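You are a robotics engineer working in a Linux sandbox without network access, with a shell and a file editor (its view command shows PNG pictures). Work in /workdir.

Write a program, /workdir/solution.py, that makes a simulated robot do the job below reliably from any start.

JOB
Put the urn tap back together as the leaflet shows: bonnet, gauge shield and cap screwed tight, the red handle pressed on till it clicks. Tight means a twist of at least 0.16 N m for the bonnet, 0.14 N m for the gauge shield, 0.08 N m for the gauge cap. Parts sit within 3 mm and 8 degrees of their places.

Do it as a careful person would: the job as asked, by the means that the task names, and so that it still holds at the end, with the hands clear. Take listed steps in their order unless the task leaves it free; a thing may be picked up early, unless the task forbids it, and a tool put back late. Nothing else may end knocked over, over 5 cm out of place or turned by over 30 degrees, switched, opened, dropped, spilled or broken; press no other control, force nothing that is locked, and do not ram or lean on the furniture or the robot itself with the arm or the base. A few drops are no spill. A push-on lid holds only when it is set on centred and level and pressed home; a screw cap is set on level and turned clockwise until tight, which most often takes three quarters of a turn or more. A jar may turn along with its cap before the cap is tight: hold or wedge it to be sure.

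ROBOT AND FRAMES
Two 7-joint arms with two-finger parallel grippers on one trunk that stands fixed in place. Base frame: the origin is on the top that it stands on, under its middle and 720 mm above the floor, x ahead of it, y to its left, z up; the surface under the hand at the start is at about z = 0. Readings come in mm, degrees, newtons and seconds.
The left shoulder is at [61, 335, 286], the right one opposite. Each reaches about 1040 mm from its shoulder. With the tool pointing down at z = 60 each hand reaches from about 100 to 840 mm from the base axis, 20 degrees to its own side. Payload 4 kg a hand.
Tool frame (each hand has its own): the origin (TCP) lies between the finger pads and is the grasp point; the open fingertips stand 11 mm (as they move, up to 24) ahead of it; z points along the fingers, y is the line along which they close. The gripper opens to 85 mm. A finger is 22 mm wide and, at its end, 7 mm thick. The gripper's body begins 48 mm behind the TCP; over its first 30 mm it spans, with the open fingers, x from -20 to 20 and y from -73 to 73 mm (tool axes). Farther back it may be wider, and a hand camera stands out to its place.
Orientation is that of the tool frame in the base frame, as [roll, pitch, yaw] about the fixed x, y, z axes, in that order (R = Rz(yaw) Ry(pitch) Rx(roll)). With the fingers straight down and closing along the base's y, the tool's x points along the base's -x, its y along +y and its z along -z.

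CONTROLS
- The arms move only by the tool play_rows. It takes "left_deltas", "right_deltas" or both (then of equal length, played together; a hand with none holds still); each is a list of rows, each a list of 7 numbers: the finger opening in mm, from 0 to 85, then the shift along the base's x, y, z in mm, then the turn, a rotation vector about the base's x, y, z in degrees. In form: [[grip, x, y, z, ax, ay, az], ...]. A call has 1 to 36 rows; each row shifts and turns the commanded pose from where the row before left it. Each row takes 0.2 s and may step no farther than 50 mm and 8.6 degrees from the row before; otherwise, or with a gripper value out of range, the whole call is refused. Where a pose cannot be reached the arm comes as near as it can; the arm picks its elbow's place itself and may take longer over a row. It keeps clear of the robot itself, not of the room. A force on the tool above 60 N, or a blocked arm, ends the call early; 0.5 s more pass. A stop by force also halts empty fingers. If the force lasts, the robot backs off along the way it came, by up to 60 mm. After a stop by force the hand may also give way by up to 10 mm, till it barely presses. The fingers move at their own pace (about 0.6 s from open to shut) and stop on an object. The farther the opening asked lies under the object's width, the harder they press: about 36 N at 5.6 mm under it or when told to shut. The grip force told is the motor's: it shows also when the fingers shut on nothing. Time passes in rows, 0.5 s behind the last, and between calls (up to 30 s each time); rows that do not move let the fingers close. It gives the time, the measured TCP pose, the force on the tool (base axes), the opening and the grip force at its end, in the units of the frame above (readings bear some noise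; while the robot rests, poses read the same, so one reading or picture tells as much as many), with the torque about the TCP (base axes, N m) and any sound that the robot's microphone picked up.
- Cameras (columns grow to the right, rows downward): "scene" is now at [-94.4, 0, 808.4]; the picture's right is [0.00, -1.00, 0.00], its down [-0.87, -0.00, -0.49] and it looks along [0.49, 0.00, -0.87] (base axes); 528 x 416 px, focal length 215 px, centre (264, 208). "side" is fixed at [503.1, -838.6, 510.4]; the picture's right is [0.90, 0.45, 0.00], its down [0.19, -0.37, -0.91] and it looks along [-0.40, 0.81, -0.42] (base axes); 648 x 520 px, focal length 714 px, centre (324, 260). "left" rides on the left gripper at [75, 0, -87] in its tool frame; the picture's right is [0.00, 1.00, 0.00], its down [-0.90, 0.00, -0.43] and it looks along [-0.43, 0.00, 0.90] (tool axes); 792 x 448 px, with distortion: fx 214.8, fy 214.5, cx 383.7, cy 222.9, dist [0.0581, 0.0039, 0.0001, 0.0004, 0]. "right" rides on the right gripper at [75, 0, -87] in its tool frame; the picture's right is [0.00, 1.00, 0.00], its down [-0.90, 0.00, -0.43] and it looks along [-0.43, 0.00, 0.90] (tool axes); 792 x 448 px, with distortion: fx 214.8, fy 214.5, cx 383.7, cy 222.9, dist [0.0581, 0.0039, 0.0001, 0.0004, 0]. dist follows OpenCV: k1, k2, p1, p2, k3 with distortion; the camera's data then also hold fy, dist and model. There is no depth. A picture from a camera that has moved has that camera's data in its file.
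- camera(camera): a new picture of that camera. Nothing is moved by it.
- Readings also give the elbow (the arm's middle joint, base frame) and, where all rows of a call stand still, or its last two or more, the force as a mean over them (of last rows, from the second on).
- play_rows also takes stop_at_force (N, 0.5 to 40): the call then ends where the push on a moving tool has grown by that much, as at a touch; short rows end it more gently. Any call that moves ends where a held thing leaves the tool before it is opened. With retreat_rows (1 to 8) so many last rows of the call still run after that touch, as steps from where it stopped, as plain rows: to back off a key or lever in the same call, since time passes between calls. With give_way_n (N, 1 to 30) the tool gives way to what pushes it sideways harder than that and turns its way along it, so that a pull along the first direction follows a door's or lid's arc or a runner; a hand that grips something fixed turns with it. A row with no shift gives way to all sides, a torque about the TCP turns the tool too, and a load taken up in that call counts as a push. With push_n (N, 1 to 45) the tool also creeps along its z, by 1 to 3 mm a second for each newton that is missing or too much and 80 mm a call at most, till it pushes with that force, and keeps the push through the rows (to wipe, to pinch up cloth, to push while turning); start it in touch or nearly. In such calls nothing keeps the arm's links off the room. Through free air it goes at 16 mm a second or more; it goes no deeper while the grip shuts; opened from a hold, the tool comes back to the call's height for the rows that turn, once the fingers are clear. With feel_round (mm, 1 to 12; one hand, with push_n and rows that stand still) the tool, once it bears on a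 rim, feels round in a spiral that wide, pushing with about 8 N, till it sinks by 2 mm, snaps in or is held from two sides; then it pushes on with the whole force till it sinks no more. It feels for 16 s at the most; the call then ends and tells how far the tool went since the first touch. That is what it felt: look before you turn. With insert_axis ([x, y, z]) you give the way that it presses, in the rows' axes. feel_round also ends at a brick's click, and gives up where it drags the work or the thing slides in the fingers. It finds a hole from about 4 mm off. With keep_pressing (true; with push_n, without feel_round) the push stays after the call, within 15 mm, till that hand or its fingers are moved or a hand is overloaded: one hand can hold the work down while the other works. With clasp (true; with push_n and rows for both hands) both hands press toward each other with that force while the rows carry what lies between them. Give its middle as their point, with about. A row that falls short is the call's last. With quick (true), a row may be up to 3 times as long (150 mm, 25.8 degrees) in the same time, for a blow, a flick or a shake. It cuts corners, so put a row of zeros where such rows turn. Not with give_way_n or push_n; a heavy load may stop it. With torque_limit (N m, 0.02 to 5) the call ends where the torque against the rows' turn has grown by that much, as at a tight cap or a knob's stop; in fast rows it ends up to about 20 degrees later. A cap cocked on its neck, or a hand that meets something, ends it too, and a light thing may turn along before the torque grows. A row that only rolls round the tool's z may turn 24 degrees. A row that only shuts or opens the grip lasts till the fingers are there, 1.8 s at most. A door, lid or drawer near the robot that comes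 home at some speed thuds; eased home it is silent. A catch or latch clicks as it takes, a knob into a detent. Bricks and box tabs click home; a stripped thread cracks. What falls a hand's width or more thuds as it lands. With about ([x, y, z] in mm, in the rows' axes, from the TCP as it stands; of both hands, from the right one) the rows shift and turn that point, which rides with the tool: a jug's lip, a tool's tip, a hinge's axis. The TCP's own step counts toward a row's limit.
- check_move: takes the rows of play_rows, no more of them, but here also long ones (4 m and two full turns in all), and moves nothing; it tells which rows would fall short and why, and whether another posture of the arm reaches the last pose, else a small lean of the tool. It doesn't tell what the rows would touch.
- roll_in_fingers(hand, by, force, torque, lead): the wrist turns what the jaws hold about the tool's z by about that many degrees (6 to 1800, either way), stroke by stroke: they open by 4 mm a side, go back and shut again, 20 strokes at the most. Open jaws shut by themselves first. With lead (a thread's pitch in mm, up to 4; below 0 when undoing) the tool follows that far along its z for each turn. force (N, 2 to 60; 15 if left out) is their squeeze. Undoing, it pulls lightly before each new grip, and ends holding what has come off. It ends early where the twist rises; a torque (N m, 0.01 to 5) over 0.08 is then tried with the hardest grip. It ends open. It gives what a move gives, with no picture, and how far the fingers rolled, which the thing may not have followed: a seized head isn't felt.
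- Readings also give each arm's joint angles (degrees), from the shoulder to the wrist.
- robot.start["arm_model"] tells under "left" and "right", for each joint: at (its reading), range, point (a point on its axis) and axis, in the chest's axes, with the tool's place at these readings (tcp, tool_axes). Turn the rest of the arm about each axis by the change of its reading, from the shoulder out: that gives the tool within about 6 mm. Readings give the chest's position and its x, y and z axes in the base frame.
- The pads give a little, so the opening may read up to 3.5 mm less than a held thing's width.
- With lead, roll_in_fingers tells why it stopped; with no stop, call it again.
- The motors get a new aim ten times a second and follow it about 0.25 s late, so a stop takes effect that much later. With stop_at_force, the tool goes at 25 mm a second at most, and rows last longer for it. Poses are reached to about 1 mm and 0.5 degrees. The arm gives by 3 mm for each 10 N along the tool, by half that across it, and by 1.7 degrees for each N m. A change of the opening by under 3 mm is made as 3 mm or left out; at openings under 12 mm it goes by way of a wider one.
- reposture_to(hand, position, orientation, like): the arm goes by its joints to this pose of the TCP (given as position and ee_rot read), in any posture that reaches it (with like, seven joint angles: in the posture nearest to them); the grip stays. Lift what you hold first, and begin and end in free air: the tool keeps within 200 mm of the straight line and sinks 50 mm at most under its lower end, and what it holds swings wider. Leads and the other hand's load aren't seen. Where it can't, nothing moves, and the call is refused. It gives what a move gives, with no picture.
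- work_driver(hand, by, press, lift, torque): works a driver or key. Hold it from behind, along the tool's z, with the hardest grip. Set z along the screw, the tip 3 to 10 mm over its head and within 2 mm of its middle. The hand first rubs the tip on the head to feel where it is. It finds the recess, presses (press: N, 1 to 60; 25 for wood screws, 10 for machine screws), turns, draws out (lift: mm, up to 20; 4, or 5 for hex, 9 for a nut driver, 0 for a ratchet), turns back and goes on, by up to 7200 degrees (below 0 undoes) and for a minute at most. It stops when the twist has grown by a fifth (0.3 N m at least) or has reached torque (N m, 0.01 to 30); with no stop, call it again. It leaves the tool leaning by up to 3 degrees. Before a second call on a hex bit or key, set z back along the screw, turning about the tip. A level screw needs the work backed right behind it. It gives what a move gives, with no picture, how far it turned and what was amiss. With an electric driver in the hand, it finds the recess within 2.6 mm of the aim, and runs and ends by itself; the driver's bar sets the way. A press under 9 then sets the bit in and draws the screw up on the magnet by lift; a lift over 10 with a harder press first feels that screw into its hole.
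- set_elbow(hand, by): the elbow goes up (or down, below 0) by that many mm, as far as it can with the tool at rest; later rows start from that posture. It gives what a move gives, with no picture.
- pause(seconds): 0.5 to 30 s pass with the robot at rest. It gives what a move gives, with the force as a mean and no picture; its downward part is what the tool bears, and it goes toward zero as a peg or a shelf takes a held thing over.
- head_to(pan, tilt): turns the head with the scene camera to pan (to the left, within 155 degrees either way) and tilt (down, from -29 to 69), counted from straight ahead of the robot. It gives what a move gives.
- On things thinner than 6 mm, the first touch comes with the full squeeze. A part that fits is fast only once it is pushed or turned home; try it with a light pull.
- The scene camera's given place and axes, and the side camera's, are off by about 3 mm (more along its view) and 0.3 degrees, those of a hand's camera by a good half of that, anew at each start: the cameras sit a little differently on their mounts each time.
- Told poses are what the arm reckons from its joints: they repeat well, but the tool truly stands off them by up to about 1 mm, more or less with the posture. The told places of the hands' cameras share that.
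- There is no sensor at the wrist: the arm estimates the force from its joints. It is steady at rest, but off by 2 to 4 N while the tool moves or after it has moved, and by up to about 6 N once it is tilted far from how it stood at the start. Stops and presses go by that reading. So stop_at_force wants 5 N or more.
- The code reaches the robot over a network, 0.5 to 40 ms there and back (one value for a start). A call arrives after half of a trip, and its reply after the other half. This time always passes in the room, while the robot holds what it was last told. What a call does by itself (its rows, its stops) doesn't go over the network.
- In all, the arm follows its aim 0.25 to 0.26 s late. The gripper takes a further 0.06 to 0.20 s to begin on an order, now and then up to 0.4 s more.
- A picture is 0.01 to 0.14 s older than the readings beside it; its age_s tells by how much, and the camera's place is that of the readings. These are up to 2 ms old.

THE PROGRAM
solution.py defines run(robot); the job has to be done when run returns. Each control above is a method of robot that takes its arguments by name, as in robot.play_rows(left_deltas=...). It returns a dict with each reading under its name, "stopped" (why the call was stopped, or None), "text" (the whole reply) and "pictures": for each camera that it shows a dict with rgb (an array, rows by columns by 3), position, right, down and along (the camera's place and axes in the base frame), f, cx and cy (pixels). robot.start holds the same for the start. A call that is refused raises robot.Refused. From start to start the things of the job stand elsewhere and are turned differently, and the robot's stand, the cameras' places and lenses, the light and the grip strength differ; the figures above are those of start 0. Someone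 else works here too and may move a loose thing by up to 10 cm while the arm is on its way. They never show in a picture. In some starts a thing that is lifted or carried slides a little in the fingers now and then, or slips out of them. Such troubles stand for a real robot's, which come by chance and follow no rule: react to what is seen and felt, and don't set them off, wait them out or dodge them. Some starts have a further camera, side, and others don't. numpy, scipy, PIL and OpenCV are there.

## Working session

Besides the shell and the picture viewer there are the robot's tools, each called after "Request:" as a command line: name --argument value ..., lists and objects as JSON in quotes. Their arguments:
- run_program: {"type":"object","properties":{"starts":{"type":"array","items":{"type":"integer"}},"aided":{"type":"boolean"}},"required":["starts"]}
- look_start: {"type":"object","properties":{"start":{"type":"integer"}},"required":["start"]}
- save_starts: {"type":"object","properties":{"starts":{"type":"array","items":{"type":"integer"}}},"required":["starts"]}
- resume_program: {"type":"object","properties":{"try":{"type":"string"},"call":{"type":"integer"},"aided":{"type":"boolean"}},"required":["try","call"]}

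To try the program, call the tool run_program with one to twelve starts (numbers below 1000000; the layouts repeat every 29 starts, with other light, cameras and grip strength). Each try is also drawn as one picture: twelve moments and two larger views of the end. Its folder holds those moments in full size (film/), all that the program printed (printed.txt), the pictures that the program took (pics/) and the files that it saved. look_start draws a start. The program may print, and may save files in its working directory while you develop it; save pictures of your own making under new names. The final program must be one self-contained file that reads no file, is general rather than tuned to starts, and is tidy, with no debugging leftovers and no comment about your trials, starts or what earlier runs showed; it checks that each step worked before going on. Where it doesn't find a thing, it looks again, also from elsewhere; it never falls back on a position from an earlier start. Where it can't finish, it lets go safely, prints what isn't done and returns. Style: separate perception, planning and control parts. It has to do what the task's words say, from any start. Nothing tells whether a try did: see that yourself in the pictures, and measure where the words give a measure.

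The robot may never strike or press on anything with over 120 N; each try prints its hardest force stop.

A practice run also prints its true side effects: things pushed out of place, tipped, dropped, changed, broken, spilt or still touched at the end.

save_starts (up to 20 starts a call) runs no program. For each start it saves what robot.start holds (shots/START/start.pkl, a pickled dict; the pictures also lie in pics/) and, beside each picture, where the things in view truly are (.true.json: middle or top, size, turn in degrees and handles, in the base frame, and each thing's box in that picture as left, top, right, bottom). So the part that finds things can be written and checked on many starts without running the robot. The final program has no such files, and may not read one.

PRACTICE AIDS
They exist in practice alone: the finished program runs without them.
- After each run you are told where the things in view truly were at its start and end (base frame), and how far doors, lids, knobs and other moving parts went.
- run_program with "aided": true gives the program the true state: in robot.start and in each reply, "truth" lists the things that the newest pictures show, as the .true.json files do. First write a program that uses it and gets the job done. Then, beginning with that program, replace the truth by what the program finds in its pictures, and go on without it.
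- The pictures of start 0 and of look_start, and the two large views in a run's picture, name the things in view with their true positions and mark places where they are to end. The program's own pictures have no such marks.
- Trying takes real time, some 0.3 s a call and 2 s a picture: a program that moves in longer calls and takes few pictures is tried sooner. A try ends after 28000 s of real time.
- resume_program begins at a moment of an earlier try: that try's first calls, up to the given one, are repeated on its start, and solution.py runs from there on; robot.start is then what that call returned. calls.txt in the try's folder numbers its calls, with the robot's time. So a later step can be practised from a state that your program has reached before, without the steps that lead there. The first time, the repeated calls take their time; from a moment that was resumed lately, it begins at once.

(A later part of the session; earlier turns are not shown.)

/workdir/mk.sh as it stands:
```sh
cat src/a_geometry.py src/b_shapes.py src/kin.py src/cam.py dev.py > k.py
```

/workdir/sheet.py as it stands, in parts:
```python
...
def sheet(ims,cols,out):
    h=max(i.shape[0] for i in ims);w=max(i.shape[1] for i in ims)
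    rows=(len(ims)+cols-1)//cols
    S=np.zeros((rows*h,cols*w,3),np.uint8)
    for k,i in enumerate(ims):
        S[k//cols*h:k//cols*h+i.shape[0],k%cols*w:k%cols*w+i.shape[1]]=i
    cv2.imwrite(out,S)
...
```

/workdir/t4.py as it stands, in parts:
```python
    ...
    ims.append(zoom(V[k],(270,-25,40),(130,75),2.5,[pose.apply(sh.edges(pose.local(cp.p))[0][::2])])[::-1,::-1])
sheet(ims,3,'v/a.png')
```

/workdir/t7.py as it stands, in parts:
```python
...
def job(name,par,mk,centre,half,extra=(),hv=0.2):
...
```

View /workdir/start0/pics/000_side.png

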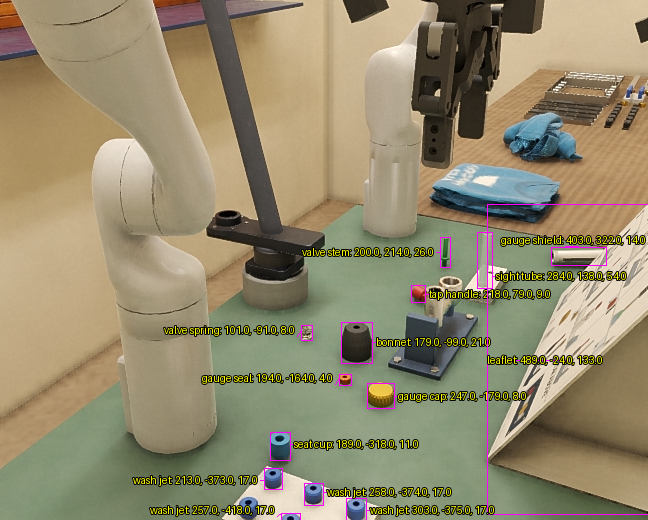

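```bash
cd /workdir && cat tab.py && python3 tab.py | cut -c1-260 | head -70; ls v | head -80; cat shots/0/pics/*scene*.true.json | head -c 3000
```

```text
import json,glob,pickle,os
names=['seat cup','valve stem','valve spring','bonnet','tap handle','gauge seal','sight tube','gauge shield','gauge cap','leaflet']
for s in range(29):
    if not os.path.exists(f'shots/{s}'): continue
    T={}
    other=set()
    for f in glob.glob(f'shots/{s}/pics/*.true.json'):
        for t in json.load(open(f))['things']:
            if t['name'] in names: T[t['name']]=t
            else: other.add(t['name'])
    d=pickle.load(open(f'shots/{s}/start.pkl','rb'))
    print('==',s,list(d['pictures']),d['left_position'],d['left_ee_rot'],d['right_position'],d['right_ee_rot'],d['chest position'],d['head pan, tilt'],other)
    for n in names:
        if n in T:
            t=T[n];print('   ',n,t['centre'],t['size'],t['yaw'],t['tilt'],t['foot_top_z'])
== 0 ['scene', 'right', 'left', 'side'] [535.7, 91.9, 309.3] [180.0, 0.1, -179.9] [349.2, -299.3, 362.0] [180.0, 0.0, 180.0] [0.0, -0.1, 285.8] [0.0, 60.9] {'wash jet', 'spacer bush'}
    seat cup [189.0, -318.0, 11.0] [21.0, 21.0, 22.0] 25.0 0 [0.0, 22.0]
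    valve stem [200.0, 214.0, 26.0] [16.0, 16.0, 52.0] -23.0 0 [0.0, 53.0]
    valve spring [101.0, -91.0, 8.0] [15.0, 15.0, 16.0] -131.0 0 [0.0, 16.0]
    bonnet [179.0, -99.0, 21.0] [41.0, 41.0, 41.0] -130.0 0 [0.0, 41.0]
    tap handle [218.0, 79.0, 9.0] [21.0, 20.0, 50.0] 73.0 99 [-5.0, 23.0]
    gauge seal [194.0, -164.0, 4.0] [14.0, 14.0, 8.0] -141.0 0 [0.0, 8.0]
    sight tube [284.0, 138.0, 54.0] [14.0, 14.0, 100.0] -91.0 0 [4.0, 104.0]
    gauge shield [403.0, 322.0, 14.0] [32.0, 32.0, 96.0] -158.0 93 [-4.0, 32.0]
    gauge cap [247.0, -179.0, 8.0] [32.0, 32.0, 15.0] 151.0 0 [0.0, 15.0]
    leaflet [489.0, -24.0, 133.0] [420.0, 193.0, 265.0] -91.0 0 [0.0, 265.0]
== 1 ['scene', 'right', 'left', 'side'] [357.8, 116.2, 370.1] [-180.0, 0.0, -179.9] [373.1, -268.7, 317.8] [-180.0, 0.0, -179.9] [0.1, -0.0, 285.6] [17.6, 65.7] {'wash jet', 'spacer bush', 'thrust washer'}
    seat cup [139.0, -278.0, 11.0] [21.0, 21.0, 22.0] 48.0 0 [0.0, 22.0]
    valve stem [287.0, 371.0, 26.0] [16.0, 16.0, 52.0] -9.0 0 [0.0, 53.0]
    valve spring [188.0, -254.0, 8.0] [15.0, 15.0, 16.0] -48.0 0 [0.0, 16.0]
    bonnet [168.0, 145.0, 21.0] [41.0, 41.0, 41.0] 90.0 0 [0.0, 41.0]
    tap handle [143.0, 291.0, 9.0] [21.0, 20.0, 50.0] -16.0 99 [-5.0, 23.0]
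    gauge seal [108.0, -183.0, 4.0] [14.0, 14.0, 8.0] -5.0 0 [0.0, 8.0]
    sight tube [269.0, 217.0, 54.0] [14.0, 14.0, 100.0] -83.0 0 [4.0, 104.0]
    gauge shield [66.0, 89.0, 14.0] [32.0, 32.0, 96.0] 133.0 93 [-4.0, 32.0]
    gauge cap [291.0, -220.0, 8.0] [32.0, 32.0, 15.0] 3.0 0 [0.0, 15.0]
    leaflet [452.0, 6.0, 133.0] [420.0, 193.0, 265.0] -93.0 0 [0.0, 265.0]
== 2 ['scene', 'right', 'left', 'side'] [458.4, 35.6, 385.2] [180.0, 0.0, -180.0] [381.6, -498.1, 340.1] [-179.9, 0.1, -180.0] [0.0, 0.0, 285.9] [14.8, 67.7] {'wash jet', 'spacer bush', 'thrust washer'}
    seat cup [215.0, -286.0, 11.0] [21.0, 21.0, 22.0] -13.0 0 [0.0, 22.0]
    valve stem [50.0, 244.0, 26.0] [16.0, 16.0, 52.0] 76.0 0 [0.0, 53.0]
    valve spring [46.0, -108.0, 8.0] [15.0, 15.0, 16.0] 123.0 0 [0.0, 16.0]
    bonnet [96.0, -35.0, 21.0] [41.0, 41.0, 41.0] 92.0 0 [0.0, 41.0]
    tap handle [137.0, 74.0, 9.0] [21.0, 20.0, 50.0] 117.0 99 [-5.0, 23.0]
    gauge seal [229.0, -237.0, 4.0] [14.0, 14.0, 8.0] 96.0 0 [0.0, 8.0]
    sight tube [199.0, 159.0, 54.0] [14.0, 14.0, 100.0] -61.0 0 [4.0, 104.0]
    gauge shield [263.0, 309.0, 14.0] [32.0, 32.0, 96.0] -37.0 93 [-4.0, 32.0]
    gauge cap [120.0, -195.0, 8.0] [32.0, 32.0, 15.0] 96.0 0 [0.0, 15.0]
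    leaflet [506.0, -710.0, 133.0] [420.0, 193.0, 265.0] -91.0 0 [0.0, 265.0]
== 3 ['scene', 'right', 'left', 'side'] [459.7, 10.8, 384.9] [180.0, 0.0, -180.0] [390.5, -513.9, 363.1] [-179.9, 0.0, -179.8] [0.1, -0.1, 285.9] [1.0, 62.0] {'wash jet', 'spacer bush', 'thrust washer'}
    seat cup [171.0, -274.0, 11.0] [21.0, 21.0, 22.0] 87.0 0 [0.0, 22.0]
    valve stem [176.0, 183.0, 26.0] [16.0, 16.0, 52.0] -158.0 0 [0.0, 53.0]
    valve spring [135.0, -222.0, 8.0] [15.0, 15.0, 16.0] -135.0 0 [0.0, 16.0]
    bonnet [122.0, 235.0, 21.0] [41.0, 41.0, 41.0] -122.0 0 [0.0, 41.0]
    tap handle [134.0, 112.0, 9.0] [21.0, 20.0, 50.0] -129.0 99 [-5.0, 23.0]
    gauge seal [342.0, -315.0, 4.0] [14.0, 14.0, 8.0] 152.0 0 [0.0, 8.0]
    sight tube [254.0, 126.0, 54.0] [14.0, 14.0, 100.0] -94.0 0 [4.0, 104.0]
    gauge shield [95.0, 51.0, 14.0] [32.0, 32.0, 96.0] 140.0 93 [-4.0, 32.0]
    gauge cap [82.0, -142.0, 8.0] [32.0, 32.0, 15.0] -160.0 0 [0.0, 15.0]
    leaflet [506.0, -710.0, 133.0] [420.0, 193.0, 265.0] -91.0 0 [0.0, 265.0]
== 4 ['scene', 'right', 'left', 'side'] [543.2, 10.9, 324.5] [180.0, 0.0, -180.0] [428.8, -411.7, 329.4] [180.0, 0.0, -179.9] [-0.0, -0.1, 285.8] [-4.9, 59.4] {'wash jet', 'spacer bush', 'thrust washer'}
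    seat cup [154.0, -350.0, 11.0] [21.0, 21.0, 22.0] -117.0 0 [0.0, 22.0]
    valve stem [140.0, 186.0, 26.0] [16.0, 16.0, 52.0] 105.0 0 [0.0, 53.0]
    valve spring [330.0, -289.0, 8.0] [15.0, 15.0, 16.0] 108.0 0 [0.0, 16.0]
    bonnet [228.0, 294.0, 21.0] [41.0, 41.0, 41.0] 49.0 0 [0.0, 41.0]
    tap handle [335.0, 226.0, 9.0] [21.0, 20.0, 50.0] -40.0 99 [-5.0, 23.0]
    gauge seal [147.0, -197.0, 4.0] [14.0, 14.0, 8.0] -110.0 0 [0.0, 8.0]
    sight tube [239.0, 111.0, 54.0] [14.0, 14.0, 100.0] -77.0 0 [4.0, 104.0]
    gauge shield [181.0, 39.0, 14.0] [32.0, 32.0, 96.0] 87.0 93 [-4.0, 32.0]
    gauge cap [125.0, -86.0, 8.0] [32.0, 32.0, 15.0] 122.0 0 [0.0, 15.0]
    leaflet [453.0, -59.0, 133.0] [420.0, 193.0, 265.0] -91.0 0 [0.0, 265.0]
== 5 ['scene', 'right', 'left', 'side'] [432.7, 156.1, 308.4] [180.0, 0.0, -180.0] [414.6, -199.4, 343.6] [180.0, 0.0, -180.0] [-0.0, -0.0, 285.8] [5.9, 68.8] {'wash jet', 'spacer bush', 'thrust washer', 'draining block'}
    seat cup [87.0, 5.0, 11.0] [21.0, 21.0, 22.0] 155.0 0 [0.0, 22.0]
    valve stem [292.0, 305.0, 26.0] [16.0, 16.0, 52.0] 44.0 0 [0.0, 53.0]
    valve spring [132.0, -141.0, 8.0] [15.0, 15.0, 16.0] -18.0 0 [0.0, 16.0]
    bonnet [153.0, 155.0, 21.0] [41.0, 41.0, 41.0] 139.0 0 [0.0, 41.0]
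    tap handle [83.0, 202.0, 9.0] [21.0, 20.0, 50.0] -11.0 99 [-5.0, 23.0]
    gauge seal [140.0, 55.0, 4.0] [14.0, 14.0, 8.0] -134.0 0 [0.0, 8.0]
    sight tube [255.0, 156.0, 54.0] [14.0, 14.0, 100.0] -99.0 0 [4.0, 104.0]
    gauge shield [196.0, 281.0, 14.0] [32.0, 32.0, 96.0] -45.0 93 [-4.0, 32.0]
    gauge cap [338.0, -247.0, 8.0] [32.0, 32.0, 15.0] 19.0 0 [0.0, 15.0]
    leaflet [453.0, 11.0, 133.0] [420.0, 193.0, 265.0] -91.0 0 [0.0, 265.0]
== 6 ['scene', 'right', 'left', 'side'] [427.9, 168.2, 357.9] [180.0, 0.0, 180.0] [404.3, -218.7, 369.1] [179.7, 0.0, 180.0] [0.2, -0.0, 285.8] [-5.5, 64.5] {'wash jet', 'spacer bush', 'thrust washer', 'draining block'}
    seat cup [61.0, -127.0, 11.0] [21.0, 21.0, 22.0] 77.0 0 [0.0, 22.0]
    valve stem [181.0, 155.0, 26.0] [16.0, 16.0, 52.0] 26.0 0 [0.0, 53.0]
    valve spring [150.0, -183.0, 8.0] [15.0, 15.0, 16.0] -127.0 0 [0.0, 16.0]
a.png
b.png
{"time_s": 0.0, "things": [{"name": "seat cup", "centre": [189.0, -318.0, 11.0], "size": [21.0, 21.0, 22.0], "yaw": 25.0, "tilt": 0, "foot_top_z": [0.0, 22.0], "box": [342, 241, 349, 248]}, {"name": "valve stem", "centre": [200.0, 214.0, 26.0], "size": [16.0, 16.0, 52.0], "yaw": -23.0, "tilt": 0, "foot_top_z": [0.0, 53.0]}, {"name": "valve spring", "centre": [101.0, -91.0, 8.0], "size": [15.0, 15.0, 16.0], "yaw": -131.0, "tilt": 0, "foot_top_z": [0.0, 16.0]}, {"name": "gauge seal", "centre": [194.0, -164.0, 4.0], "size": [14.0, 14.0, 8.0], "yaw": -141.0, "tilt": 0, "foot_top_z": [0.0, 8.0]}, {"name": "sight tube", "centre": [284.0, 138.0, 54.0], "size": [14.0, 14.0, 100.0], "yaw": -91.0, "tilt": 0, "foot_top_z": [4.0, 104.0], "box": [225, 210, 232, 224]}, {"name": "bonnet", "centre": [179.0, -99.0, 21.0], "size": [41.0, 41.0, 41.0], "yaw": -130.0, "tilt": 0, "foot_top_z": [0.0, 41.0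], "box": [284, 240, 295, 253]}, {"name": "tap handle", "centre": [218.0, 79.0, 9.0], "size": [21.0, 20.0, 50.0], "yaw": 73.0, "tilt": 99, "foot_top_z": [-5.0, 23.0], "box": [239, 232, 248, 244]}, {"name": "gauge shield", "centre": [403.0, 322.0, 14.0], "size": [32.0, 32.0, 96.0], "yaw": -158.0, "tilt": 93, "foot_top_z": [-4.0, 32.0], "box": [183, 186, 195, 208]}, {"name": "gauge cap", "centre": [247.0, -179.0, 8.0], "size": [32.0, 32.0, 15.0], "yaw": 151.0, "tilt": 0, "foot_top_z": [0.0, 15.0], "box": [304, 227, 312, 235]}, {"name": "leaflet", "centre": [489.0, -24.0, 133.0], "size": [420.0, 193.0, 265.0], "yaw": -91.0, "tilt": 0, "foot_top_z": [0.0, 265.0], "box": [213, 128, 328, 201]}, {"name": "wash jet", "centre": [303.0, -375.0, 17.0], "size": [18.0, 18.0, 22.0], "yaw": -91.0, "tilt": 0, "foot_top_z": [6.0, 28.0]}, {"name": "spacer bush", "centre": [371.0, -367.0, 8.0], "size": [24.0, 24.0, 16.0], "yaw": -91.0, "tilt": 0, "foot_top_z": [0.0, 16.0], "box": [345, 201, 352, 208]}, {"name": "wash jet", "centre": [258.0, -374.0, 17.0], "size": [18.0, 18.0, 22.0], "yaw": -91.0, "tilt": 0, "foot_top_z": [6.0, 28.0]}, {"name": "wash jet", "centre": [302.0, -419.0, 17.0], "size": [18.0, 18.0, 22.0], "yaw": -91.0, "tilt": 0, "foot_top_z": [6.0, 28.0]}, {"name": "wash jet", "centre": [257.0, -418.0, 17.0], "size": [18.0, 18.0, 22.0], "yaw": -91.0, "tilt": 0, "foot_top_z": [6.0, 28.0]}, {"name": "wash jet", "centre": [213.0, -373.0, 17.0], "size": [18.0, 18.0, 22.0], "yaw": -91.0, "tilt": 0, "foot_top_z": [6.0, 28.0]}]}Traceback (most recent call last):
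  File "/workdir/tab.py", line 15, in <module>
    t=T[n];print('   ',n,t['centre'],t['size'],t['yaw'],t['tilt'],t['foot_top_z'])
           ~~~~~^^^^^^^^^^^^^^^^^^^^^^^^^^^^^^^^^^^^^^^^^^^^^^^^^^^^^^^^^^^^^^^^^^
BrokenPipeError: [Errno 32] Broken pipe
```

```bash
cd /workdir && cat t6.py t7.py; cat solution.py | tail -60
```

```text
from k import *
import os
from scipy.sparse import lil_matrix
L=pickle.load(open('runs/006_start0/log.pkl','rb'))
x=pickle.load(open('tapfit.pkl','rb'))
l=L[-3]; v=View(l['pic']); T=toolpose(l['read'],'left')
v.pose=T.inverse()@v.pose@delta(x[22:28]*[1,1,.5,1,1,1])
# segments run with the gripper on their right-hand side in the picture
S=[((1035,46),(1125,46),0,9),((1142,60),(1168,190),1,-42.65),((1155,315),(978,680),1,-42.65),((985,110),(1025,55),0,11),((690,420),(850,220),0,6.5),
((495,1370),(472,1020),0,19.5),((1320,875),(1495,875),0,9),((1520,880),(1670,925),0,9),((300,615),(470,570),0,5),((410,1030),(215,1370),0,-10),((1050,1120),(1140,1035),0,20),((1170,1015),(1270,965),0,20),
(((40-140)*7,(436-250)*7),((120-140)*7,(357-250)*7),0,13)]
seg0=[]
for a,b,ax,val in S:
    r=v.rays(np.array([a,b])/7+[140,250]); seg0.append(v.pose.p+r*((val-v.pose.p[ax])/r[:,ax:ax+1]))
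seg0=np.array(seg0); ray0=unit(seg0-v.pose.p)
nrm=unit(np.cross(ray0[:,0],ray0[:,1]))
def segs(y): 
    y=y.reshape(-1,2,2); return seg0+y[...,:1]*ray0+y[...,1:]*nrm[:,None]
NS=8
def samples(sg):
    f=(np.arange(NS)[:,None]+.5)/NS
    p=(sg[:,:1]*(1-f)+sg[:,1:]*f).reshape(-1,3); t=np.repeat(unit(sg[:,1]-sg[:,0]),NS,0)
    return np.vstack([p,p*[1,-1,1]]),np.vstack([t,-t*[1,-1,1]])
V=[];told=[];tag=[]
for s in range(29):
    if not os.path.exists(f'shots/{s}'): continue
    d=pickle.load(open(f'shots/{s}/start.pkl','rb'))
    for h in HANDS:
        w=View(d['pictures'][h]); V.append(w); told.append(toolpose(d,h).inverse()@w.pose); tag.append((s,h))
told=[Pose(np.mean([t.p for t in told[k%2::2]],0),Rotation.from_matrix([t.R for t in told[k%2::2]]).mean().as_matrix()) for k in range(len(told))]
n=len(V); C=np.zeros((n,7)); y=np.zeros(len(S)*4)
p,t=samples(segs(y))
for k,w in enumerate(V):
    best=(-1,)
    for dx in range(-5,6):
      for dy in range(-5,6):
        for dz in range(-5,6):
            w.pose=told[k]@delta([dx,dy,dz,0,0,0]); sc=np.minimum(w.steepness(*w.normals(p,t)),20).mean()
            if sc>best[0]: best=(sc,dx,dy,dz)
    C[k,:3]=best[1:]
for reach in (4,3,2,2,1.5,1.5):
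    p,t=samples(segs(y)); D=[]
    for k,w in enumerate(V):
        w.pose=told[k]@delta(C[k]); u,nn=w.normals(p,t); o,c=w.nearest_edges(u,nn,reach)
        D.append((u+o[:,None]*nn,nn,np.sqrt(c/(1+((o+C[k,6])/max(reach/3,.4))**2))*w.sees(u)))
    def res(z):
        yy=z[:len(y)];CC=z[len(y):].reshape(n,7); sg=segs(yy); p,t=samples(sg);R=[]
        for k,w in enumerate(V):
            w.pose=told[k]@delta(CC[k]); u,nn,c=D[k]
            R.append(np.r_[c*(((w.project(p)-u)*nn).sum(1)-CC[k,6]),CC[k]/[1.5,1.5,1.5,.15,.15,.15,.3]*.3])
        return np.r_[np.concatenate(R),yy[::2]/10*.3,(sg[1:3,:,1].ravel()+42.65)*30]
    z=np.r_[y,C.ravel()]; m=len(p)+7
    sp=lil_matrix((len(res(z)),len(z))); sp[:,:len(y)]=1
    for k in range(n): sp[k*m:(k+1)*m,len(y)+7*k:len(y)+7*k+7]=1
    from scipy.optimize._numdiff import approx_derivative,group_columns
    for it in range(2):
        J=approx_derivative(res,z,sparsity=(sp,group_columns(sp)),abs_step=1e-4).toarray()
        z=z-np.linalg.solve(J.T@J,J.T@res(z))
    y=z[:len(y)];C=z[len(y):].reshape(n,7); print(reach,np.median(abs(res(z))))
print(segs(y).round(2).tolist()); print('mean',C[::2].mean(0),C[1::2].mean(0),'sd',C.std(0)); print('start0',C[0],C[1], (told[0]@delta(C[0])).p)
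R=res(z)[:n*m].reshape(n,m)[:,:-7].reshape(n,2,-1,NS); print(np.sqrt((R**2).mean((0,1,3))),R.mean((0,3)))
pickle.dump((segs(y),C,told,tag),open('gripcal.pkl','wb'))
from k import *
L=pickle.load(open('runs/006_start0/log.pkl','rb'))
SG,C,_,_=pickle.load(open('gripcal.pkl','rb'))
ims=[]
def job(name,par,mk,centre,half,extra=(),hv=0.2):
    ls=[l for l in L if l['name']==name]+list(extra)
    V=[View(l['pic']) for l in ls]; told=[v.pose@delta(C[0 if l['cam']=='left' else 1]) for v,l in zip(V,ls)]
    names=list(par); n=len(names)
    x0=[par[k][0] for k in names]+[0]*(3*len(V)); prior=[par[k][1] for k in names]+[hv]*(3*len(V))
    def build(x,k):
        sh,pose=mk(type('o',(),dict(zip(names,x)))); return sh,pose,told[k].shifted(x[n+3*k:n+3*k+3])
    x,_=paramfit(build,np.array(x0,float),V,prior,reaches=(3,3,2,2,1.5,1.2,1.2))
    print(name,{k:round(float(v),2) for k,v in zip(names,x)})
    for k in list(range(len(V)))[-3:]:
        sh,pose,cp=build(x,k);V[k].pose=cp
        ims.append(zoom(V[k],centre,half,160/half,[pose.apply(sh.edges(pose.local(cp.p))[0][::2])],1.2)[::-1,::-1])
def ex(f): return dict(pic=loadpic('runs/004_start0/pics/'+f+'.png'),cam=f[4:])
def ly(d,tilt): return turn(Z,d)@turn(Y,tilt)
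job('tap',dict(x=(266,2),y=(23,2),yaw=(-90.8,2),x0=(-34,2),x1=(135,2),hw=(33,2),pz=(7.5,.5),wz=(72,2),wr=(15.3,2),wi=(11.3,1),nx=(68,2),nz=(90,2),nr=(12,2),ni=(7.6,1),px0=(106,2),px1=(117,2),phw=(19.5,2),pt=(72,2),bx0=(-24,2),bx1=(126.6,2),by=(25,2),bz=(11,2),br=(4.5,1)),
 lambda g:(Shape(Block([g.x0,-g.hw,0],[g.x1,g.hw,g.pz]),Block([g.px0,-g.phw,8],[g.px1,g.phw,g.pt]),Lathe([(40,g.wr),(g.wz,g.wr)],[(58,g.wi),(g.wz,g.wi)],rings=[(g.wz,g.wr),(g.wz,g.wi)],sides=False),
 (Lathe([(40,g.nr),(g.nz,g.nr)],[(68,g.ni),(g.nz,g.ni)],rings=[(g.nz,g.nr),(g.nz,g.ni)],sides=False),at(g.nx)),*[(Lathe([(6,g.br),(g.bz,g.br)],rings=[(g.bz,g.br)],sides=False),at(bx,s*g.by)) for bx in (g.bx0,g.bx1) for s in (-1,1)],
 plain=[(Lathe([(0,11),(105,11)]),at(0,0,48,turn(Y,90))),Block([96,-16,32],[105,16,64]),Lathe([(18,8),(40,8)])]),at(g.x,g.y,0,turn(Z,g.yaw))),(266,0,70),64)
job('bonnet',dict(x=(179,2),y=(-99,2),r0=(20.3,2),r1=(19,2),h1=(22,5),r2=(15,2),h=(41,2),ri=(5,1)),lambda g:(Shape(Lathe([(0,g.r0),(g.h1,g.r1),(g.h,g.r2)],[(0,g.ri),(g.h,g.ri)],rings=[(0,g.r0),(g.h,g.r2),(g.h,g.ri)])),at(g.x,g.y)),(179,-99,20),40,[ex('037_right')])
job('seal',dict(x=(194,2),y=(-164,2),r=(7,1),h=(8,1),ri=(3,1)),lambda g:(Shape(Lathe([(0,g.r),(g.h,g.r)],[(0,g.ri),(g.h,g.ri)])),at(g.x,g.y)),(194,-164,4),20,[ex('037_right')])
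job('cap',dict(x=(247,2),y=(-179,2),r=(16,1),h=(15,1),rt=(15,1)),lambda g:(Shape(Lathe([(0,g.r),(g.h-1.5,g.r),(g.h,g.rt)],rings=[(0,g.r),(g.h,g.rt)])),at(g.x,g.y)),(247,-179,8),32,[ex('009_left')])
job('spring',dict(x=(101,2),y=(-91,2),r=(7.5,1),h=(16,1),ri=(5.5,1)),lambda g:(Shape(Lathe([(0,g.r),(g.h,g.r)],[(0,g.ri),(g.h,g.ri)])),at(g.x,g.y)),(101,-91,8),20)
job('cup',dict(x=(189,2),y=(-318,2),r=(10.5,1),h=(22,1),ri=(5,1),rb=(9,1)),lambda g:(Shape(Lathe([(0,g.rb),(3,g.r),(g.h,g.r)],[(5,g.ri),(g.h,g.ri)])),at(g.x,g.y)),(189,-318,11),50,[ex('037_right'),ex('039_right'),ex('055_right')])
job('stem',dict(x=(200,2),y=(214,2),rp=(4,1),r=(4,1),h=(52.5,1),rc=(8,1),h0=(12,3),h1=(15,3)),lambda g:(Shape(Lathe([(0,g.rp),(g.h0,g.rp),(g.h0,g.rc),(g.h1,g.rc),(g.h1,g.r),(g.h,g.r)])),at(g.x,g.y)),(200,214,26),64,[ex('014_left'),ex('029_left'),ex('027_left')])
job('tube',dict(x=(284,2),y=(138,2),r=(7,1),h=(104,1),ri=(5.7,1),bx=(284,2),by=(163,2),yaw=(-91,2)),lambda g:(Shape((Lathe([(18,g.r),(g.h,g.r)],[(18,g.ri),(g.h,g.ri)]),at(g.x,g.y)),(Block([-50,-20,0],[50,20,18]),at(g.bx,g.by,0,turn(Z,g.yaw)))),at()),(284,138,70),64)
job('shield',dict(x=(403,2),y=(322,2),z=(14,.3),yaw=(-158,2),tilt=(93,1),r=(12.2,1),rc=(16,1),hc=(14,2),h=(96,2)),lambda g:(Shape(Lathe([(0,g.rc),(g.hc,g.rc),(g.hc,g.r),(g.h,g.r)])),at(g.x,g.y,g.z,ly(g.yaw,g.tilt))@at(0,0,-48)),(403,322,14),80,[ex('024_left'),ex('027_left')])
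job('handle',dict(x=(218,2),y=(79,2),z=(9,.5),yaw=(73,2),tilt=(97,2),r=(10,1),hc=(17,2),h=(50,2),w=(7,1),fl=(3.5,1),t=(5,1),ri=(4.3,1)),lambda g:(Shape(Lathe([(0,g.r),(g.hc,g.r)],[(0,g.ri),(12,g.ri)]),Block([-g.w,-g.t,g.hc],[g.w,g.t,g.h],g.fl)),at(g.x,g.y,g.z,ly(g.yaw,g.tilt)@turn(Z,90))@at(0,0,-25)),(218,79,9),40)
sheet(ims,6,'v/a.png')
        r=s.play(h,s.rows(h,P,g,step,ang),**k)
        s.say(h,'go %s'%P.p)
        return r
    def grip(s,h,g):
        s.g[h]=g; s.play(h,[[g,0,0,0,0,0,0]]); s.say(h,'grip %s'%g)
    def ik(s,h,P,sw=None):
        sw=np.arange(-80,81,10.) if sw is None else np.array([sw],float)
        q,ok=s.m[h].solve(np.tile(P.p,(len(sw),1)),np.tile(P.R,(len(sw),1,1)),sw)
        c=np.minimum(s.m[h].slack(q),20)-0.05*abs(sw)-100*~ok
        return q[c.argmax()]
    def rep(s,h,P,sw=None):
        q=s.ik(h,P,sw)
        try:
            s.last=s.r.reposture_to(hand=h,position=P.p.tolist(),orientation=euler(P.R),like=q.tolist())
            s.say(h,'rep %s %s'%(P.p,q)); return True
        except s.r.Refused as e: print('REFUSED',P.p,q,e); return False
    def home(s,h): return s.rep(h,Pose(np.array([330,330*(1 if h=='left' else -1)*0.8,380.]),tool_down(180+(-30 if h=='left' else 30))))
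    def check(s,h,P,m=''):
        print('check',m,P.p,s.r.check_move(**{h+'_deltas':s.rows(h,P,step=4000,ang=360)})['text'])
    def say(s,h,m=''):
        r=s.last
        extra={k:v for k,v in r.items() if not k.startswith(('left_','right_','chest','head','left j','right j')) and k not in('text','t','stopped','truth','pictures')}
        print(m,"|",r["t"],r[h+"_position"],r["stopped"] or "")
    def pic(s,c,name=''):
        r=s.r.camera(camera=c); p=r['pictures'][c]
        s.log.append(dict(name=name,cam=c,pic=p,read={k:v for k,v in s.last.items() if k!='pictures'},truth=r.get('truth')))
        pickle.dump(s.log,open('log.pkl','wb'))
        return p
def P(x,y,z,yaw=180,R=None): return Pose(np.array([x,y,z],float),tool_down(yaw) if R is None else R)
def lookat(t,az,el,dist):
    # camera at azimuth az, elevation el from t; camera side of the tool on top / outside
    d=-(heading(az)*np.cos(np.radians(el))+Z*np.sin(np.radians(el)))
    ray=unit([-0.36,0,0.93])
    yaw=tool_down(az)
    R=swing(yaw@ray,d)@yaw
    return Pose(np.array(t)-d*dist-R@[74.5,0,-87],R)
def run(robot):
    x=Ex(robot)
    h='left'
    x.go(h,P(330,50,300)); x.rep(h,P(280,0,200),0)
    for z,yaws in ((130,(180,240,300,360,420)),(200,(420,330,240,170))):
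        for yaw in yaws:
            x.go(h,P(280,0,z,yaw)); x.pic(h,'tap')
    x.go(h,P(280,0,200,180))
    for t,az,el,d in (((280,0,50),180,35,200),((280,0,50),180,55,170),((280,30,50),180,88,150),((280,-40,60),180,88,150)):
        x.go(h,lookat(t,az,el,d)); x.pic(h,'tap')
    x.go(h,P(280,0,200,180))
    for n,t,azs in (('handle',(218,79,9),(180,250,330)),('tube',(284,138,70),(330,250,180)),('bonnet',(179,-99,20),(180,270,350)),('seal',(194,-164,4),(350,270)),('cap',(247,-179,8),(270,200)),('spring',(101,-91,8),(270,330,400))):
        for az in azs:
            L=lookat(t,az,65,160 if n!='tube' else 180)
            if n in('handle','tube') or az==azs[0]: x.go(h,Pose(np.array([*L.p[:2],170.]),L.R))
            x.go(h,L); x.pic(h,n)
            if n in('handle','tube') or az==azs[-1]: x.go(h,Pose(np.array([*L.p[:2],170.]),L.R))
    x.go(h,P(300,150,250,270))
    for n,t,azs in (('shield',(403,322,14),(290,200)),('stem',(200,214,26),(200,))):
        for az in azs:
            L=lookat(t,az,80 if n=='shield' else 45,160)
            x.go(h,Pose(np.array([*L.p[:2],170.]),L.R))
            x.go(h,L); x.pic(h,n)
            x.go(h,Pose(np.array([*L.p[:2],170.]),L.R))
```

```bash
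cd /workdir && ls runs/003_start0/pics runs/004_start0/pics | grep png | tr '\n' ' '; cat sheet.py; sed -i 's/yaw=(73,2),tilt=(97,2)/yaw=(-17,2),tilt=(97,2)/' t7.py; python3 - <<'E'
import re
s=open('/workdir/t7.py').read()
L=s.split('\n')
out=[];skip=False
for l in L:
    if l.startswith("job('tap'"): skip=True
    if l.startswith("job('stem'") or l.startswith("job('handle'") or l.startswith('sheet('): skip=False
    elif l.startswith("job("): skip=True
    if not skip: out.append(l)
open('/workdir/t8.py','w').write('\n'.join(out).replace("sheet(ims,6","sheet(ims,3"))
E
sh mk.sh; python3 t8.py
```

```text
000_left.png 000_right.png 000_scene.png 000_side.png 003_left.png 005_left.png 008_left.png 010_left.png 012_left.png 014_left.png 016_left.png 019_left.png 021_left.png 024_left.png 000_left.png 000_right.png 000_scene.png 000_side.png 004_left.png 007_left.png 009_left.png 011_left.png 014_left.png 019_left.png 024_left.png 027_left.png 029_left.png 031_left.png 037_right.png 039_right.png 043_right.png 045_right.png 048_right.png 050_right.png 055_right.png import cv2,sys,numpy as np,pickle
def sheet(ims,cols,out):
    h=max(i.shape[0] for i in ims);w=max(i.shape[1] for i in ims)
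    rows=(len(ims)+cols-1)//cols
    S=np.zeros((rows*h,cols*w,3),np.uint8)
    for k,i in enumerate(ims):
        S[k//cols*h:k//cols*h+i.shape[0],k%cols*w:k%cols*w+i.shape[1]]=i
    cv2.imwrite(out,S)
if __name__=='__main__':
    sheet([cv2.imread(f'shots/{s}/pics/000_scene.png') for s in (1,2,3,9,10,24)],3,'v/a.png')
    sheet([cv2.imread(f'shots/{s}/pics/000_side.png') for s in (1,2,3,9,10,24)],3,'v/b.png')
median res 0.15675488343945793
stem {'x': 200.94, 'y': 213.57, 'rp': 3.64, 'r': 3.81, 'h': 51.52, 'rc': 8.04, 'h0': 14.28, 'h1': 14.45}
median res 0.1461596094035697
handle {'x': 218.87, 'y': 78.39, 'z': 9.61, 'yaw': -16.84, 'tilt': 98.38, 'r': 9.92, 'hc': 16.2, 'h': 49.34, 'w': 6.84, 'fl': 3.76, 't': 4.67, 'ri': 5.16}
```

View /workdir/v/a.png

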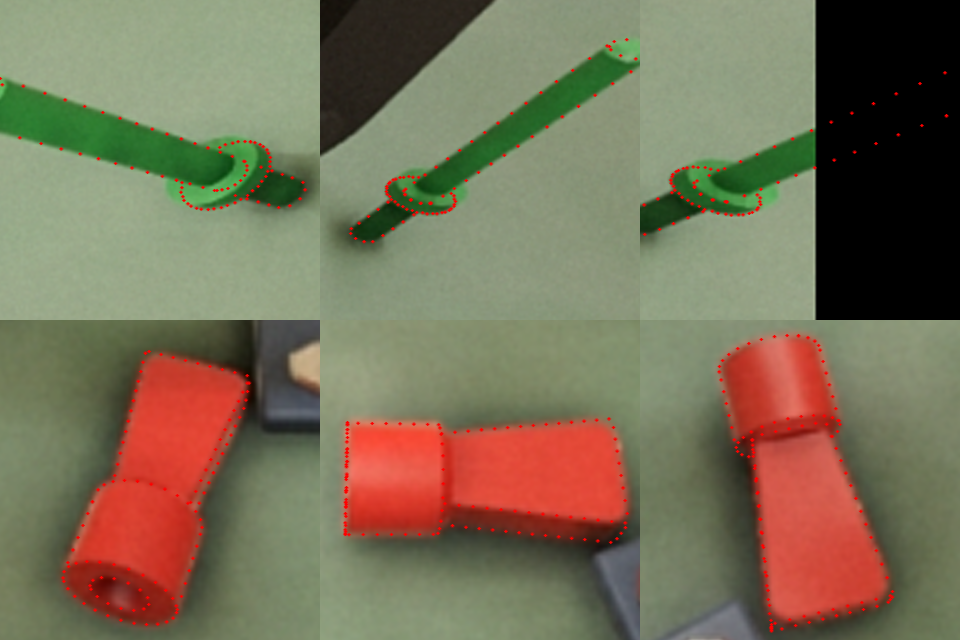

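```bash
cd /workdir && python3 - <<'E'
import cv2
from sheet import sheet
ims=[cv2.resize(cv2.imread(f'runs/003_start0/pics/{n}_left.png'),None,fx=.5,fy=.5) for n in ('003','005','008','010','012','014','016','019','021','024')]
sheet(ims,3,'v/a.png')
E
```

```text
(no output)
```

View /workdir/v/a.png

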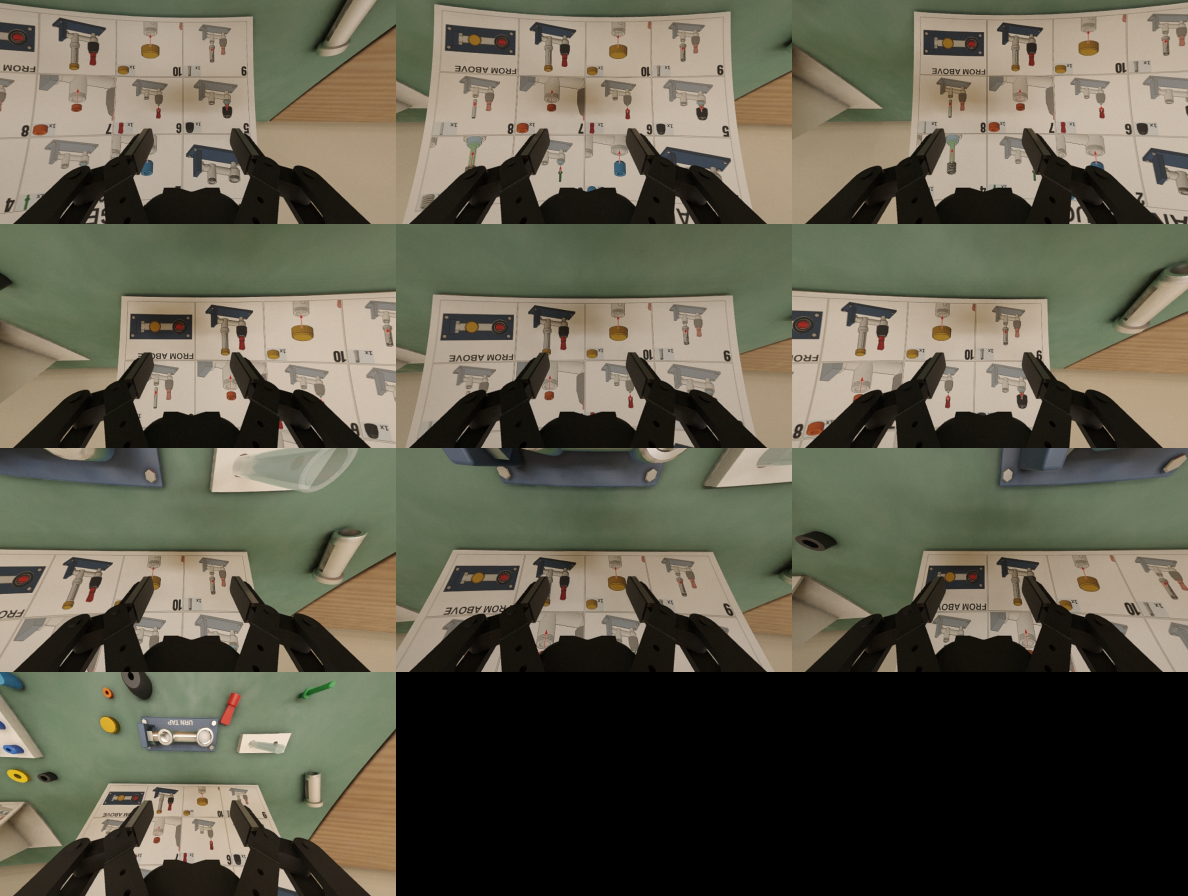

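```bash
cd /workdir && python3 - <<'E'
import cv2
from sheet import sheet
a=cv2.imread('runs/003_start0/pics/012_left.png')[60:260,60:700][::-1,::-1]
b=cv2.imread('runs/003_start0/pics/005_left.png')[130:400,60:700][::-1,::-1]
sheet([cv2.resize(i,None,fx=2,fy=2,interpolation=cv2.INTER_CUBIC) for i in (b,a)],1,'v/a.png')
E
```

```text
(no output)
```

View /workdir/v/a.png

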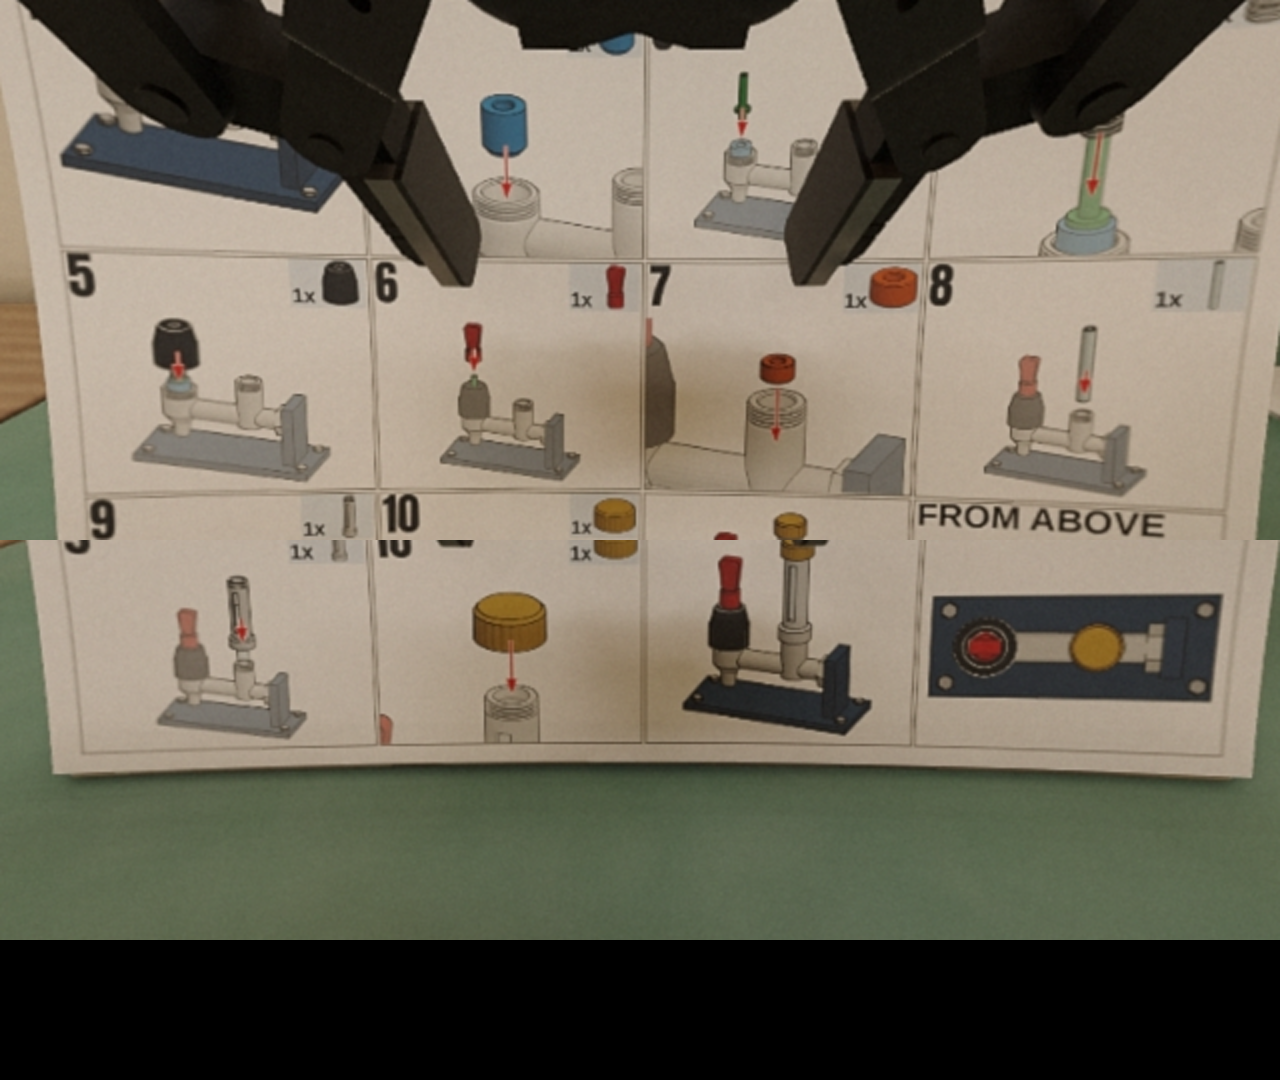

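```bash
cd /workdir && python3 -c "
import pickle;print(pickle.load(open('tapfit.pkl','rb'))[:22].round(2))" ; sed -n 1,200p t7.py | grep -c job; python3 t7.py 2>&1 | grep -v median
```

```text
[265.9   23.33 -90.83 -33.75 134.89  33.24   5.13  70.5   15.32  12.07
  67.78  88.55  11.92   8.16 106.03 116.81  19.43  70.21 -24.   126.6
  24.94  10.92]
11
tap {'x': 265.99, 'y': 23.27, 'yaw': -90.8, 'x0': -33.81, 'x1': 135.0, 'hw': 33.33, 'pz': 6.5, 'wz': 72.16, 'wr': 15.32, 'wi': 12.09, 'nx': 67.8, 'nz': 90.28, 'nr': 11.9, 'ni': 8.07, 'px0': 106.47, 'px1': 117.25, 'phw': 19.44, 'pt': 71.52, 'bx0': -24.08, 'bx1': 126.76, 'by': 25.02, 'bz': 12.13, 'br': 4.7}
bonnet {'x': 179.65, 'y': -99.16, 'r0': 20.11, 'r1': 20.32, 'h1': 23.02, 'r2': 14.02, 'h': 41.9, 'ri': 4.56}
seal {'x': 193.46, 'y': -164.32, 'r': 7.03, 'h': 8.36, 'ri': 2.96}
cap {'x': 247.32, 'y': -179.15, 'r': 15.64, 'h': 15.55, 'rt': 14.19}
spring {'x': 100.95, 'y': -91.54, 'r': 7.16, 'h': 16.39, 'ri': 5.35}
cup {'x': 189.23, 'y': -317.99, 'r': 10.62, 'h': 21.91, 'ri': 5.23, 'rb': 8.5}
stem {'x': 200.94, 'y': 213.57, 'rp': 3.64, 'r': 3.81, 'h': 51.52, 'rc': 8.04, 'h0': 14.28, 'h1': 14.45}
tube {'x': 284.0, 'y': 137.74, 'r': 7.0, 'h': 104.16, 'ri': 7.0, 'bx': 284.5, 'by': 162.8, 'yaw': -90.89}
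shield {'x': 404.33, 'y': 322.23, 'z': 14.67, 'yaw': -157.46, 'tilt': 93.29, 'r': 11.78, 'rc': 15.79, 'hc': 14.11, 'h': 95.78}
handle {'x': 218.87, 'y': 78.39, 'z': 9.61, 'yaw': -16.84, 'tilt': 98.38, 'r': 9.92, 'hc': 16.2, 'h': 49.34, 'w': 6.84, 'fl': 3.76, 't': 4.67, 'ri': 5.16}
```

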